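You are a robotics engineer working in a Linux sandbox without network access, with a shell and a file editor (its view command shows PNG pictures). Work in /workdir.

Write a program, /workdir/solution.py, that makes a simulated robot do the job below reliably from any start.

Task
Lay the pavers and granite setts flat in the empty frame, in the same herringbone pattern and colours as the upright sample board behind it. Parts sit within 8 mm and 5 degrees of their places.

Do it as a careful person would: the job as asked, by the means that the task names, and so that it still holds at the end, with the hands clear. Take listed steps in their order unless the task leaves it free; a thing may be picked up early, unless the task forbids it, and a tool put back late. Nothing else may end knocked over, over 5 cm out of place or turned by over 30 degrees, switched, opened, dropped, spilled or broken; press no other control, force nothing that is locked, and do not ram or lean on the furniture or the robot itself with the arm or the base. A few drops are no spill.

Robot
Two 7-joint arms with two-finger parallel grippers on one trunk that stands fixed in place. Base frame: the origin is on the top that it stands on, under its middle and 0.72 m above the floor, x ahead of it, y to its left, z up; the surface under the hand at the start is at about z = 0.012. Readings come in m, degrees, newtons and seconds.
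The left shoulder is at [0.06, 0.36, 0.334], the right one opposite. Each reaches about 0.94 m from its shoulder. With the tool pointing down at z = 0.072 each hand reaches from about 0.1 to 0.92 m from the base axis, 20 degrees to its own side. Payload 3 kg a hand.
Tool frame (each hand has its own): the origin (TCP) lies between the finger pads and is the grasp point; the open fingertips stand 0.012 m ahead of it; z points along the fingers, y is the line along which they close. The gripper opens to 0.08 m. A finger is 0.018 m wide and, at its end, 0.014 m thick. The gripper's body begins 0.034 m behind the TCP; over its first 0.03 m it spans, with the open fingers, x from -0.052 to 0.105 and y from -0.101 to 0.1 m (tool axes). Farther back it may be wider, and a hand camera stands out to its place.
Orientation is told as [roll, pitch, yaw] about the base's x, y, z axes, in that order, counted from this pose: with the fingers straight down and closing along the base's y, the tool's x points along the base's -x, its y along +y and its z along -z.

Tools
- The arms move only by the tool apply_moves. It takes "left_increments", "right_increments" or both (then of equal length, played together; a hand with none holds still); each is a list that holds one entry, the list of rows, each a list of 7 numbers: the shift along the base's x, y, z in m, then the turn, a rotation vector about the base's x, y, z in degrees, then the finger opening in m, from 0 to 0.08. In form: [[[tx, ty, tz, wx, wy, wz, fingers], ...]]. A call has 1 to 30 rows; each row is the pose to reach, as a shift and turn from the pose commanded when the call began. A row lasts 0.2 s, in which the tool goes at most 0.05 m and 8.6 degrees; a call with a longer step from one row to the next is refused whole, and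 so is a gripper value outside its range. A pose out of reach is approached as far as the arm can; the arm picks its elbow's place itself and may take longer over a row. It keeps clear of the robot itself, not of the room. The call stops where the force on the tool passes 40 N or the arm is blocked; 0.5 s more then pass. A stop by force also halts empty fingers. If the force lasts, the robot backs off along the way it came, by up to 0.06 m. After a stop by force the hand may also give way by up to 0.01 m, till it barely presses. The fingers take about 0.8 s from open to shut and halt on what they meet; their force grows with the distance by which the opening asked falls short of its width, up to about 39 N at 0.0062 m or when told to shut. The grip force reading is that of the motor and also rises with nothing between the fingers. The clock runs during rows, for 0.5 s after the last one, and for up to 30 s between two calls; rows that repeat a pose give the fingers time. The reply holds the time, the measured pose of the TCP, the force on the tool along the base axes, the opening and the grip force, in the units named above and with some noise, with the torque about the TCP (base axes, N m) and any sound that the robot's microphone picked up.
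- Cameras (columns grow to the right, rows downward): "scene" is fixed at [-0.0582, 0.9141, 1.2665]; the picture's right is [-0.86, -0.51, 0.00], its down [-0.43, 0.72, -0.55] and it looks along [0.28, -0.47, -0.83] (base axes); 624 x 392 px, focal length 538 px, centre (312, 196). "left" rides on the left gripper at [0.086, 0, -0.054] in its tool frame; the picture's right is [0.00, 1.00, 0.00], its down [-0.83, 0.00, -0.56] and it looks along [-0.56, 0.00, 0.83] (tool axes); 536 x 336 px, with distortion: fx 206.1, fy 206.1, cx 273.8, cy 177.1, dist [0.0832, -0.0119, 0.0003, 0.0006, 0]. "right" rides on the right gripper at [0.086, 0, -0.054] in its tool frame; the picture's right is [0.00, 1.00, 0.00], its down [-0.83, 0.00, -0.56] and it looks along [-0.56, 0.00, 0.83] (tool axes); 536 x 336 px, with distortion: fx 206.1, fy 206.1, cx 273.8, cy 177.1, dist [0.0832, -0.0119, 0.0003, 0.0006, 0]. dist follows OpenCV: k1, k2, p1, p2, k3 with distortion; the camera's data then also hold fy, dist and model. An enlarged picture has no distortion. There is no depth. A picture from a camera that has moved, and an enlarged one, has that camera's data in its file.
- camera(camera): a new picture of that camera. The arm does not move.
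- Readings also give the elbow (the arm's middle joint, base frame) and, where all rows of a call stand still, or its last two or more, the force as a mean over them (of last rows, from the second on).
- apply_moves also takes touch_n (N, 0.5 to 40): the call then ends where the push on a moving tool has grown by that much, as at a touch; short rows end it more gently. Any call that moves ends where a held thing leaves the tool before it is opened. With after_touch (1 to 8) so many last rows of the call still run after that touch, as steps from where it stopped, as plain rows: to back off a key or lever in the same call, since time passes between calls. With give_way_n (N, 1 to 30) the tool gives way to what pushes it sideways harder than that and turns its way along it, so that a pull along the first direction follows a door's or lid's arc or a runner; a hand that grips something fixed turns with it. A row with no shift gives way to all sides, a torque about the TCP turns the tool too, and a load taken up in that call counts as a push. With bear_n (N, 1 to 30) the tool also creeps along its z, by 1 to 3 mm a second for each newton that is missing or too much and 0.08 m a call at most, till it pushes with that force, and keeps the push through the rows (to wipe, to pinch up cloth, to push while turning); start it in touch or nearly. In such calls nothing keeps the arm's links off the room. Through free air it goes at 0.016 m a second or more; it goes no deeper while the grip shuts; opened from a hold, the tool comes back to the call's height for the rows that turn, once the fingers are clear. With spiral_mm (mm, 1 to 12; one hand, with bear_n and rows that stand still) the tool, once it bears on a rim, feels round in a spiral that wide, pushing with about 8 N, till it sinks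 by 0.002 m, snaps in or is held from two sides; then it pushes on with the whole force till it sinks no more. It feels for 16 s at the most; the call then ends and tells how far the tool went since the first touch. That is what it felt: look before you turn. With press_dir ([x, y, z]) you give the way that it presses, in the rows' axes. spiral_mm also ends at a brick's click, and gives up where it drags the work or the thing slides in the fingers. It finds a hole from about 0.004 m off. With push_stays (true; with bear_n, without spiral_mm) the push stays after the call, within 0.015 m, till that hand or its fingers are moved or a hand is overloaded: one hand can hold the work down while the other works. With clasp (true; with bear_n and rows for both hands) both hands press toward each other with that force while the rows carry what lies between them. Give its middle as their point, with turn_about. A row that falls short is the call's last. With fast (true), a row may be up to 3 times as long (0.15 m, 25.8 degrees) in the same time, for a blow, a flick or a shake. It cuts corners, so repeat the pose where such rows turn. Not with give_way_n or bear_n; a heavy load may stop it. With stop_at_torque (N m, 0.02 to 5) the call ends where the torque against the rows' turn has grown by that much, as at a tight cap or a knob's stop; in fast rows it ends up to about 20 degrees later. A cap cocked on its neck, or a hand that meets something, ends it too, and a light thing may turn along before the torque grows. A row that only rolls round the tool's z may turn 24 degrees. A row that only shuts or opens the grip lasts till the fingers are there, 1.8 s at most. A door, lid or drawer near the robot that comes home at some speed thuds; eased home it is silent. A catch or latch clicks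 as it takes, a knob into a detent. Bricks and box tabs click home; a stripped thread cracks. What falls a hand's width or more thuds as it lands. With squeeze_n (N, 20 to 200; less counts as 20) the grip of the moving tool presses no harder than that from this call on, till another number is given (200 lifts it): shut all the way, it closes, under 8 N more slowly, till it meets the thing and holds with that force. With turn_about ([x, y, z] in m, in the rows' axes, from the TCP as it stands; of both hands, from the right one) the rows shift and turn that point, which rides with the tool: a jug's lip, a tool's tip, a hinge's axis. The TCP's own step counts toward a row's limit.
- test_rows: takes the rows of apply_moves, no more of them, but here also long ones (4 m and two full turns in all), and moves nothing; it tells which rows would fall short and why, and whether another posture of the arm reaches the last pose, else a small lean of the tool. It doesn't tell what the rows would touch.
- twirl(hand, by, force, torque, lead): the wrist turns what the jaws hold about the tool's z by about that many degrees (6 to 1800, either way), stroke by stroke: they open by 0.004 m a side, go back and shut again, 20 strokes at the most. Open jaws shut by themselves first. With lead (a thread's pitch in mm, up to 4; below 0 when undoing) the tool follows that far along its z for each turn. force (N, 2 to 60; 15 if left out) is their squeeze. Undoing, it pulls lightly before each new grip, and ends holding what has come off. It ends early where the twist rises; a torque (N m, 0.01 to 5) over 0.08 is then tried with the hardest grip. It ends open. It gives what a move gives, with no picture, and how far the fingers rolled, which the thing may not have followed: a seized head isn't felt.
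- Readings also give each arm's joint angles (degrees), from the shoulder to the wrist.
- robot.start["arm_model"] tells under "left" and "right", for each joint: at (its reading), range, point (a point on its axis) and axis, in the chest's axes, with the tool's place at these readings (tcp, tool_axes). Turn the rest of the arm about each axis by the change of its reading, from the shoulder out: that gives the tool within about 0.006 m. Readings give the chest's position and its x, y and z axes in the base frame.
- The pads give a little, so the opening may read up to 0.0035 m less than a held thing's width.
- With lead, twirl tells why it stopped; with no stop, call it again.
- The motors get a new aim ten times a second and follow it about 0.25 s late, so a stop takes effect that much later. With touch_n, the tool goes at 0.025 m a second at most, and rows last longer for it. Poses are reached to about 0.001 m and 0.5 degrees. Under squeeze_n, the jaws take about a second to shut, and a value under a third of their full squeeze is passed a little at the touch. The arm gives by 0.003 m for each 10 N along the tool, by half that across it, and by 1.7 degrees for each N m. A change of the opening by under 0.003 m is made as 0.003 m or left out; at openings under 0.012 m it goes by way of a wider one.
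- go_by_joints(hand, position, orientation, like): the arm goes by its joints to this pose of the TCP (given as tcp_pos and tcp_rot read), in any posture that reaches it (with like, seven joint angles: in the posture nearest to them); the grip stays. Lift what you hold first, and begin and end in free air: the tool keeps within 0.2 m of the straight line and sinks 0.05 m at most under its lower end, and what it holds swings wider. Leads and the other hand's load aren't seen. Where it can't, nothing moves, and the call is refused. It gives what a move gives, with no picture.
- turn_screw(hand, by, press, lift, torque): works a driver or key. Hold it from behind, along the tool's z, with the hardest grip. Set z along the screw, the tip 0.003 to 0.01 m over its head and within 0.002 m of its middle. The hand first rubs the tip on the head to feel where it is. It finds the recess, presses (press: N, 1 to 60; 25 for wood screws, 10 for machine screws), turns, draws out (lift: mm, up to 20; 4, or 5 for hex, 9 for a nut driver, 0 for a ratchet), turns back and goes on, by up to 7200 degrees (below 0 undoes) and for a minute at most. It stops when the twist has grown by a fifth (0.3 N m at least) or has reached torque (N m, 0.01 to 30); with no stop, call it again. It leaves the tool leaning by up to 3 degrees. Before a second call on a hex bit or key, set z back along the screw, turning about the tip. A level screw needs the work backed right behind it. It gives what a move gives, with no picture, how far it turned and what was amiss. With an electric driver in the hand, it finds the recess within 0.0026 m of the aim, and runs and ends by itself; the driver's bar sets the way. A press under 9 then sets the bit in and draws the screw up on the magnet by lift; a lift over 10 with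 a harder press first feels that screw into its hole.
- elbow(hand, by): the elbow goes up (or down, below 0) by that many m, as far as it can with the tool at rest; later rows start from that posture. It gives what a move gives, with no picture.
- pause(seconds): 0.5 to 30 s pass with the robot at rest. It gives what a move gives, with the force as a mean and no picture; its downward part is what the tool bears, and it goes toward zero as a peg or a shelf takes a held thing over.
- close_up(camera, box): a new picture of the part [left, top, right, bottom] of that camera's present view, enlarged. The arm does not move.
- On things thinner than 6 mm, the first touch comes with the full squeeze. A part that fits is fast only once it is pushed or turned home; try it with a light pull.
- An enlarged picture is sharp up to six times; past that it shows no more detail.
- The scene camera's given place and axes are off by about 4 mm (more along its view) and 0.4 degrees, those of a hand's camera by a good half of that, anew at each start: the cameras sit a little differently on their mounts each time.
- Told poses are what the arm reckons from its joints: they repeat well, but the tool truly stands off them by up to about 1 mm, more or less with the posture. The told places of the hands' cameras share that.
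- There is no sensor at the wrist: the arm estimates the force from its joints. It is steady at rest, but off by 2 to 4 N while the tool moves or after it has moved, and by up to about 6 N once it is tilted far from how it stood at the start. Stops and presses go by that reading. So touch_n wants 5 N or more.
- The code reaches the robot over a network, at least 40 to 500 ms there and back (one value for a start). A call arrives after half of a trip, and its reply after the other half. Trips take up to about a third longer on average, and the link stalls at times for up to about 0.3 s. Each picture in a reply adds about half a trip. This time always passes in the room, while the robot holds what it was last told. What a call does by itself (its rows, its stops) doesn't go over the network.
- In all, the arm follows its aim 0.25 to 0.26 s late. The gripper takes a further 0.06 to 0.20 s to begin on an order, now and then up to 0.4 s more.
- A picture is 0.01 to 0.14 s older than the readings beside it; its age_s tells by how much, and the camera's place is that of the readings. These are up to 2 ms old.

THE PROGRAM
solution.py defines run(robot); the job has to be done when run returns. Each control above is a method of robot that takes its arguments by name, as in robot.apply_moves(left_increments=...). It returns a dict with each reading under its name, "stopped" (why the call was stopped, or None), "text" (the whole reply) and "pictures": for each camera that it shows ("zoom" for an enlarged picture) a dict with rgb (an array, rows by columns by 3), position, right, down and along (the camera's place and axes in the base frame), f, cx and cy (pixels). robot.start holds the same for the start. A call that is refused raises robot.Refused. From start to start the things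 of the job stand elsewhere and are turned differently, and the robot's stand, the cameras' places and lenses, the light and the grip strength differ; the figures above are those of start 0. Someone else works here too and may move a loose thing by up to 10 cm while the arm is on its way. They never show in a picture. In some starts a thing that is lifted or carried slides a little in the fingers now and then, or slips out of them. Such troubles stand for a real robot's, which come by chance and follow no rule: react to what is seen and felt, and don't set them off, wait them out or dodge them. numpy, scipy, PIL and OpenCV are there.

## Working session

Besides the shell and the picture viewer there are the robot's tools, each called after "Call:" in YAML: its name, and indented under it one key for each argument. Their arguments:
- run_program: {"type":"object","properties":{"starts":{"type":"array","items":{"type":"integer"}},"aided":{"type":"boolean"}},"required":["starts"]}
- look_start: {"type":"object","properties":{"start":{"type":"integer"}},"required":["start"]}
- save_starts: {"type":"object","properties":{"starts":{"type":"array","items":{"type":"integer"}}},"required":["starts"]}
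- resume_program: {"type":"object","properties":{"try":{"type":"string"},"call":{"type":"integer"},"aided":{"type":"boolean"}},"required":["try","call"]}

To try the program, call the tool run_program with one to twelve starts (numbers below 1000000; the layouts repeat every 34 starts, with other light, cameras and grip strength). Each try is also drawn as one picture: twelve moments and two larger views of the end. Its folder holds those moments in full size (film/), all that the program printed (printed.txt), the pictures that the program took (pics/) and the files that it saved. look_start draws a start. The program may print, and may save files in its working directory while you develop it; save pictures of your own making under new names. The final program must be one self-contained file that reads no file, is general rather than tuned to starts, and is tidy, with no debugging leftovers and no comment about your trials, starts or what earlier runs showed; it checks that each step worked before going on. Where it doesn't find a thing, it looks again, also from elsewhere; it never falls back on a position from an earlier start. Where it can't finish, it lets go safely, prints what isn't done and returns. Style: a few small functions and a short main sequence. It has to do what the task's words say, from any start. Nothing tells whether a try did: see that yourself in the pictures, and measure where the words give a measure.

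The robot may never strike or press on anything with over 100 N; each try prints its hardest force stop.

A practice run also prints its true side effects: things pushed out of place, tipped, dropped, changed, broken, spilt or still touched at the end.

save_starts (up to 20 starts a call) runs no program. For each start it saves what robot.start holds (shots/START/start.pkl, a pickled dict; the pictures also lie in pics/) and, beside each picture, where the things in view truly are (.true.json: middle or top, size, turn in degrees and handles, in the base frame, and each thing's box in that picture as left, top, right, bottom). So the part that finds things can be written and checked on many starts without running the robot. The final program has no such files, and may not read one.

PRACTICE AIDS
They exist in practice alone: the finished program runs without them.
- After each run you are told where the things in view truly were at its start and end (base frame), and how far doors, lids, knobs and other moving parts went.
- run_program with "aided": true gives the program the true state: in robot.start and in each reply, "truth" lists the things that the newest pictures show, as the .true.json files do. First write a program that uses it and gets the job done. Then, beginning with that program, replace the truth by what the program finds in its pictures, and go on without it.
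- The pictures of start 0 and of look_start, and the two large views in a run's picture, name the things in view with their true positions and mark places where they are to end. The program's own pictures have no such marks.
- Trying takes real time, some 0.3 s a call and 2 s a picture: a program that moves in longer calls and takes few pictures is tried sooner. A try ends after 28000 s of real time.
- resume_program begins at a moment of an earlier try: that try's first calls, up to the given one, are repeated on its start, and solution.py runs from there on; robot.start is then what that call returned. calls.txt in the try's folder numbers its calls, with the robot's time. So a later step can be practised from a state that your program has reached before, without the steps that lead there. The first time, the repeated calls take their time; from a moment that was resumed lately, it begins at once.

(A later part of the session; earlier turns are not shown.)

View /workdir/tmp/sheet046.png

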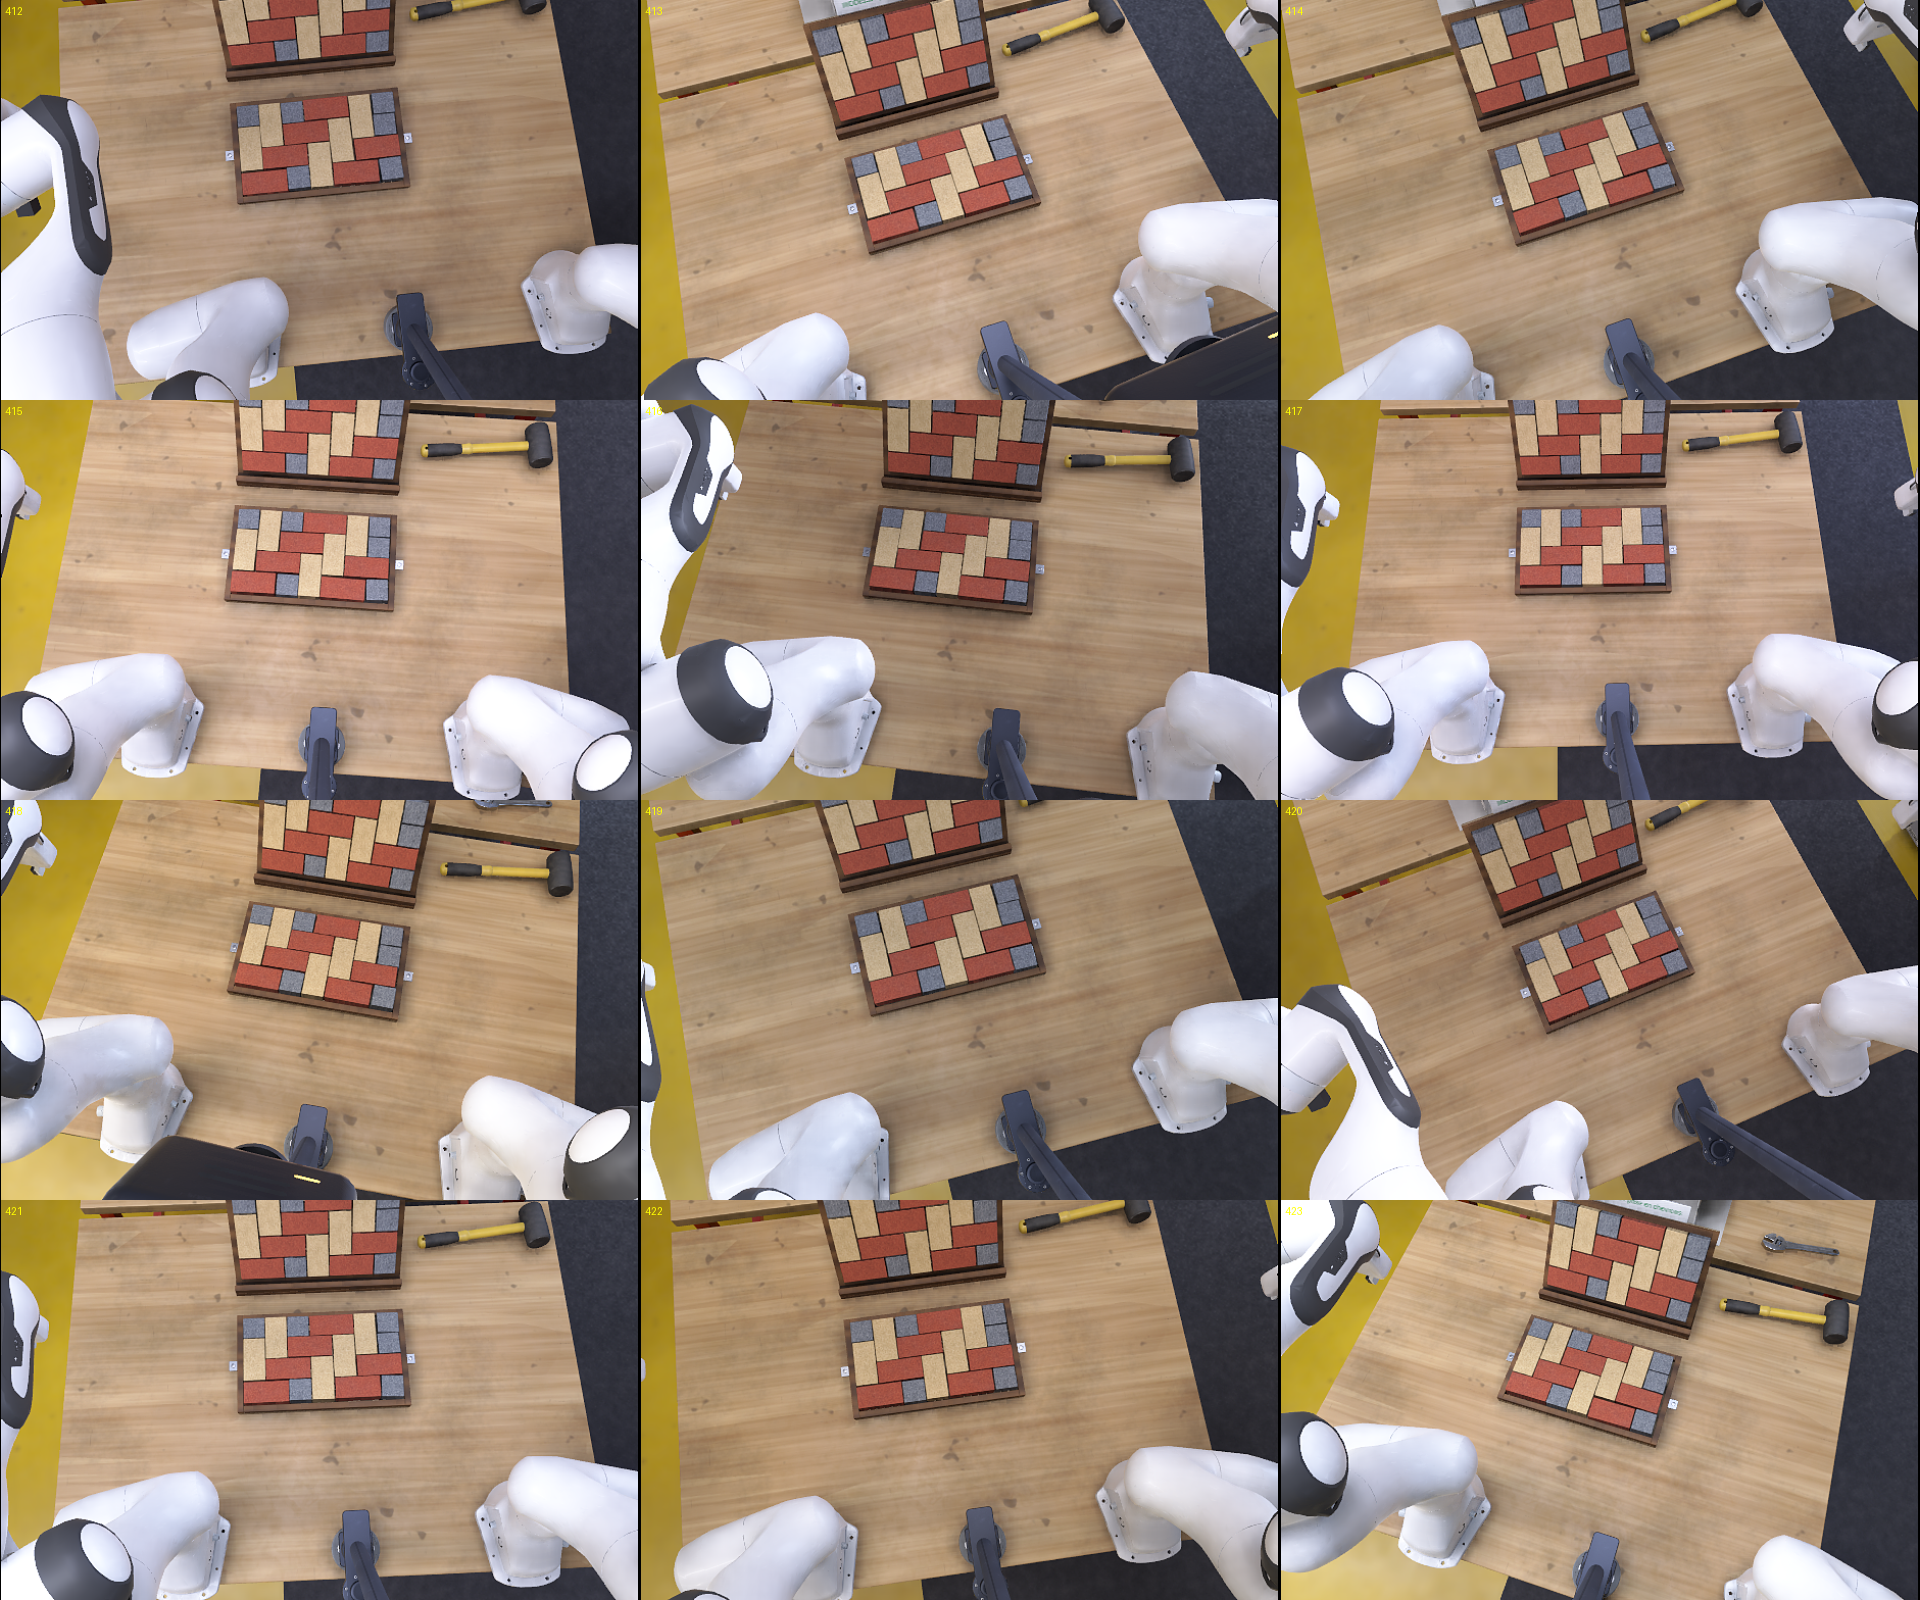

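```bash
cd /workdir && for s in 412 413 418 420 421 422 423; do echo "== $s"; grep -n -B7 -A3 pause runs/046_start$s/calls.txt | awk '{printf "%s(%s) ", $4, $2} END {print ""}'; grep pause runs/046_start$s/calls.txt; done; ls runs/046_start412/pics | head -20 | tr '\n' ' '; cat runs/046_start412/pics/501_zoom.json | head -c 800
```

```text
== 412
apply_moves(235.0) close_up(235.1) apply_moves(236.8) apply_moves(239.4) apply_moves(240.8) close_up(240.9) apply_moves(242.1) pause(243.7) apply_moves(244.7) test_rows(244.8) apply_moves(246.4) () close_up(360.4) apply_moves(362.0) apply_moves(364.6) apply_moves(366.0) close_up(366.1) apply_moves(367.4) apply_moves(369.4) pause(371.0) apply_moves(372.0) test_rows(372.1) apply_moves(373.7) 
143 243.7 s pause
230 371.0 s pause
== 413
go_by_joints(236.0) test_rows(236.2) test_rows(236.3) apply_moves(240.7) close_up(240.8) apply_moves(242.6) apply_moves(244.4) pause(246.1) apply_moves(247.5) test_rows(247.7) apply_moves(248.9) () apply_moves(610.5) close_up(610.6) apply_moves(612.6) apply_moves(615.2) apply_moves(616.6) close_up(616.7) apply_moves(618.0) pause(619.6) apply_moves(620.7) test_rows(620.8) apply_moves(622.6) 
140 246.1 s pause
371 619.6 s pause
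== 418
apply_moves(289.2) close_up(289.3) apply_moves(290.9) apply_moves(293.5) apply_moves(295.1) close_up(295.1) apply_moves(296.2) pause(297.8) apply_moves(298.8) test_rows(298.9) apply_moves(300.6) () test_rows(667.6) test_rows(667.7) test_rows(667.8) apply_moves(673.1) apply_moves(675.8) close_up(675.8) apply_moves(677.7) pause(679.3) apply_moves(680.5) test_rows(680.5) apply_moves(681.7) 
183 297.8 s pause
436 679.3 s pause
== 420
apply_moves(234.0) close_up(234.2) apply_moves(236.4) apply_moves(239.1) apply_moves(240.8) close_up(241.0) apply_moves(242.9) pause(244.6) apply_moves(246.1) test_rows(246.3) apply_moves(247.8) 
128 244.6 s pause
== 421
apply_moves(229.8) close_up(230.0) apply_moves(232.4) apply_moves(235.1) apply_moves(236.8) close_up(237.1) apply_moves(238.4) pause(240.1) apply_moves(241.2) test_rows(241.4) apply_moves(243.4) 
126 240.1 s pause
== 422
close_up(317.2) apply_moves(319.2) apply_moves(321.9) apply_moves(323.3) close_up(323.5) apply_moves(324.8) apply_moves(326.9) pause(328.5) apply_moves(329.5) test_rows(329.8) apply_moves(331.6) 
185 328.5 s pause
== 423
apply_moves(121.1) close_up(121.4) apply_moves(124.0) apply_moves(126.9) apply_moves(128.7) close_up(129.1) apply_moves(131.1) pause(133.0) apply_moves(134.6) test_rows(135.0) apply_moves(136.6) 
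61 133.0 s pause
000_left.json 000_left.png 000_right.json 000_right.png 000_scene.json 000_scene.png 008_zoom.json 008_zoom.png 010_zoom.json 010_zoom.png 012_zoom.json 012_zoom.png 015_zoom.json 015_zoom.png 017_zoom.json 017_zoom.png 020_zoom.json 020_zoom.png 022_zoom.json 022_zoom.png {"position": [0.2621, -0.005, 0.1837], "right": [0.0033, 1.0, -0.0014], "down": [0.8235, -0.0019, 0.5673], "along": [0.5673, -0.0031, -0.8235], "f": 213.0, "cx": 273.2, "cy": 174.3, "age_s": 0.113}
```

```bash
cd /workdir && python3 - <<'EOF'
import glob
from PIL import Image, ImageDraw
ev=[(412,143),(412,230),(413,140),(413,371),(418,183),(418,436),(420,128),(421,126),(422,185),(423,61)]
W,H=400,250
sheet=Image.new('RGB',(4*W,5*H))
for k,(s,n) in enumerate(ev):
    calls=[l.split() for l in open(f'runs/046_start{s}/calls.txt')]
    idx=[int(c[0]) for c in calls if c[3]=='close_up']
    pics=sorted(glob.glob(f'runs/046_start{s}/pics/*_zoom.png'))
    assert len(idx)==len(pics),(len(idx),len(pics))
    b=max(i for i,c in enumerate(idx) if c<n)
    for j,p in enumerate(pics[b:b+2]):
        im=Image.open(p).convert('RGB').resize((W,H)); ImageDraw.Draw(im).text((4,4),f'{s} call {n} {"before" if j==0 else "after"}',fill=(255,255,0))
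        sheet.paste(im,(((k%2)*2+j)*W,(k//2)*H))
sheet.save('tmp/aborts046.png')
EOF
```

```text
(no output)
```

View /workdir/tmp/aborts046.png

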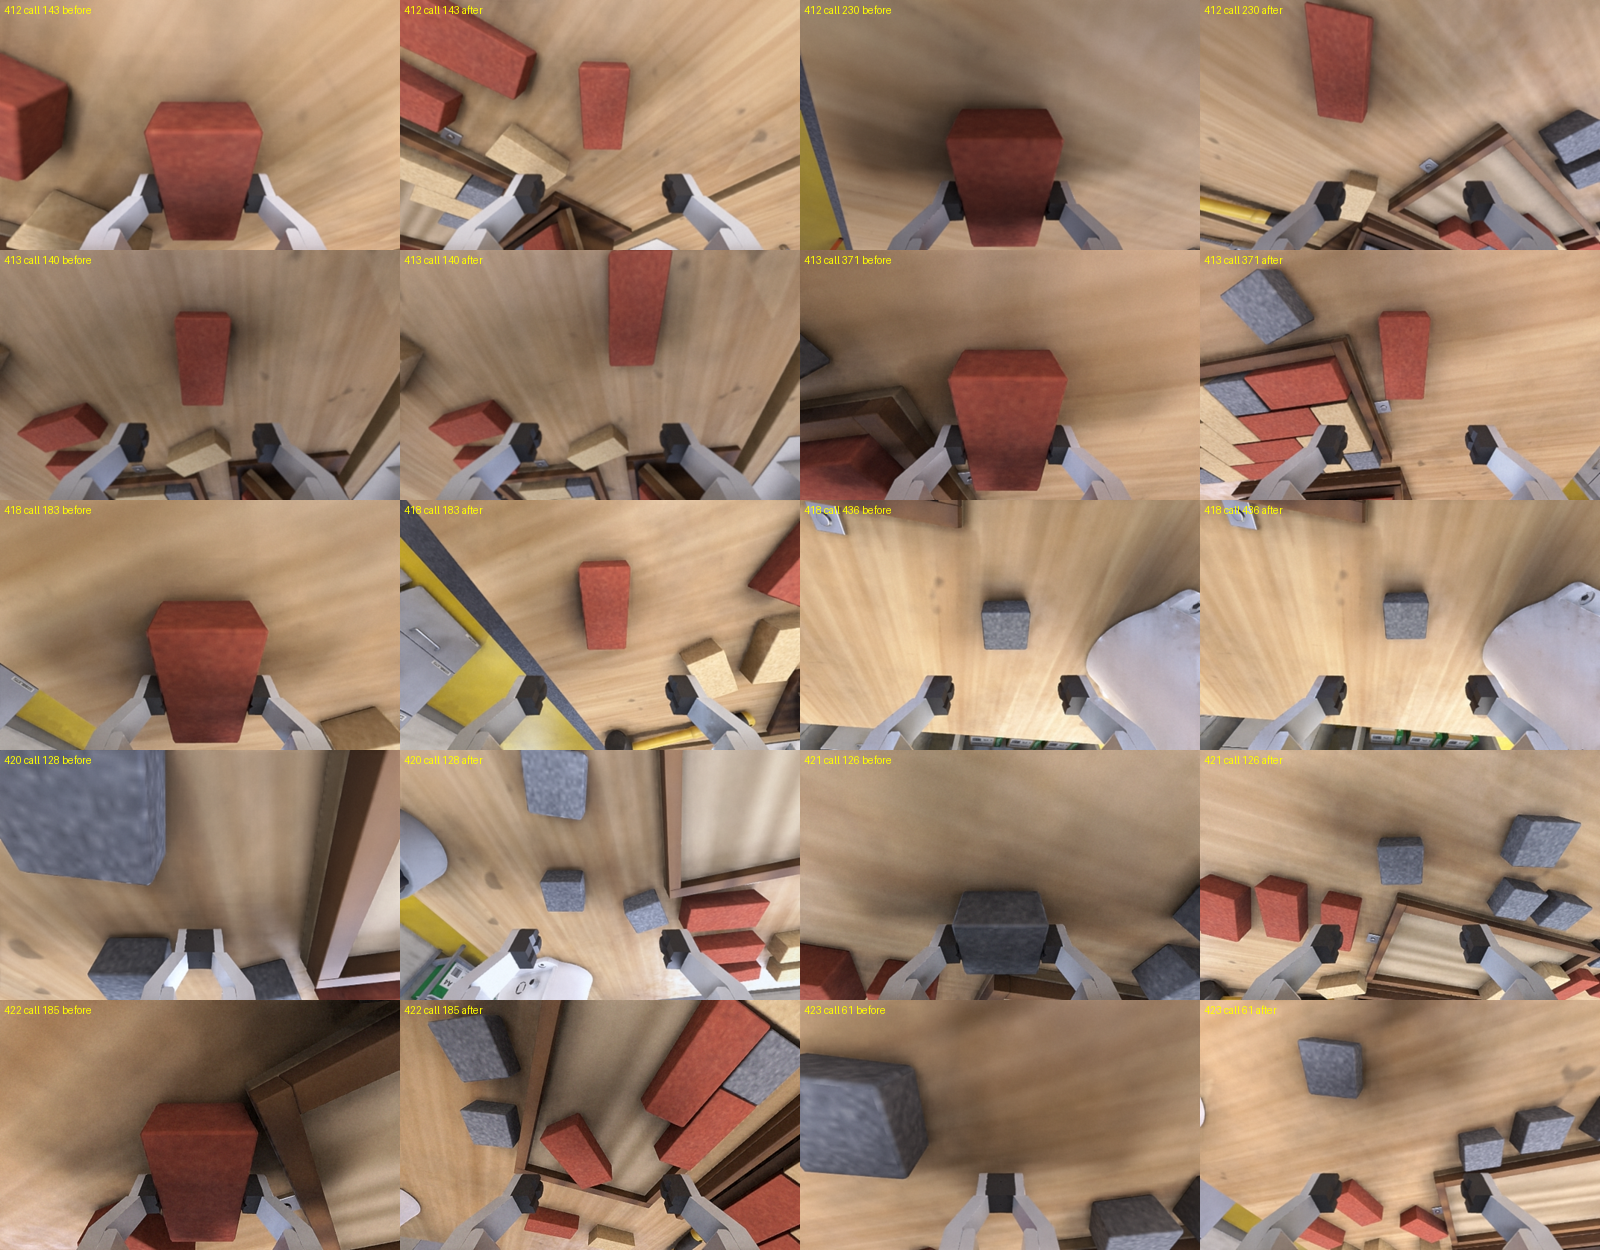

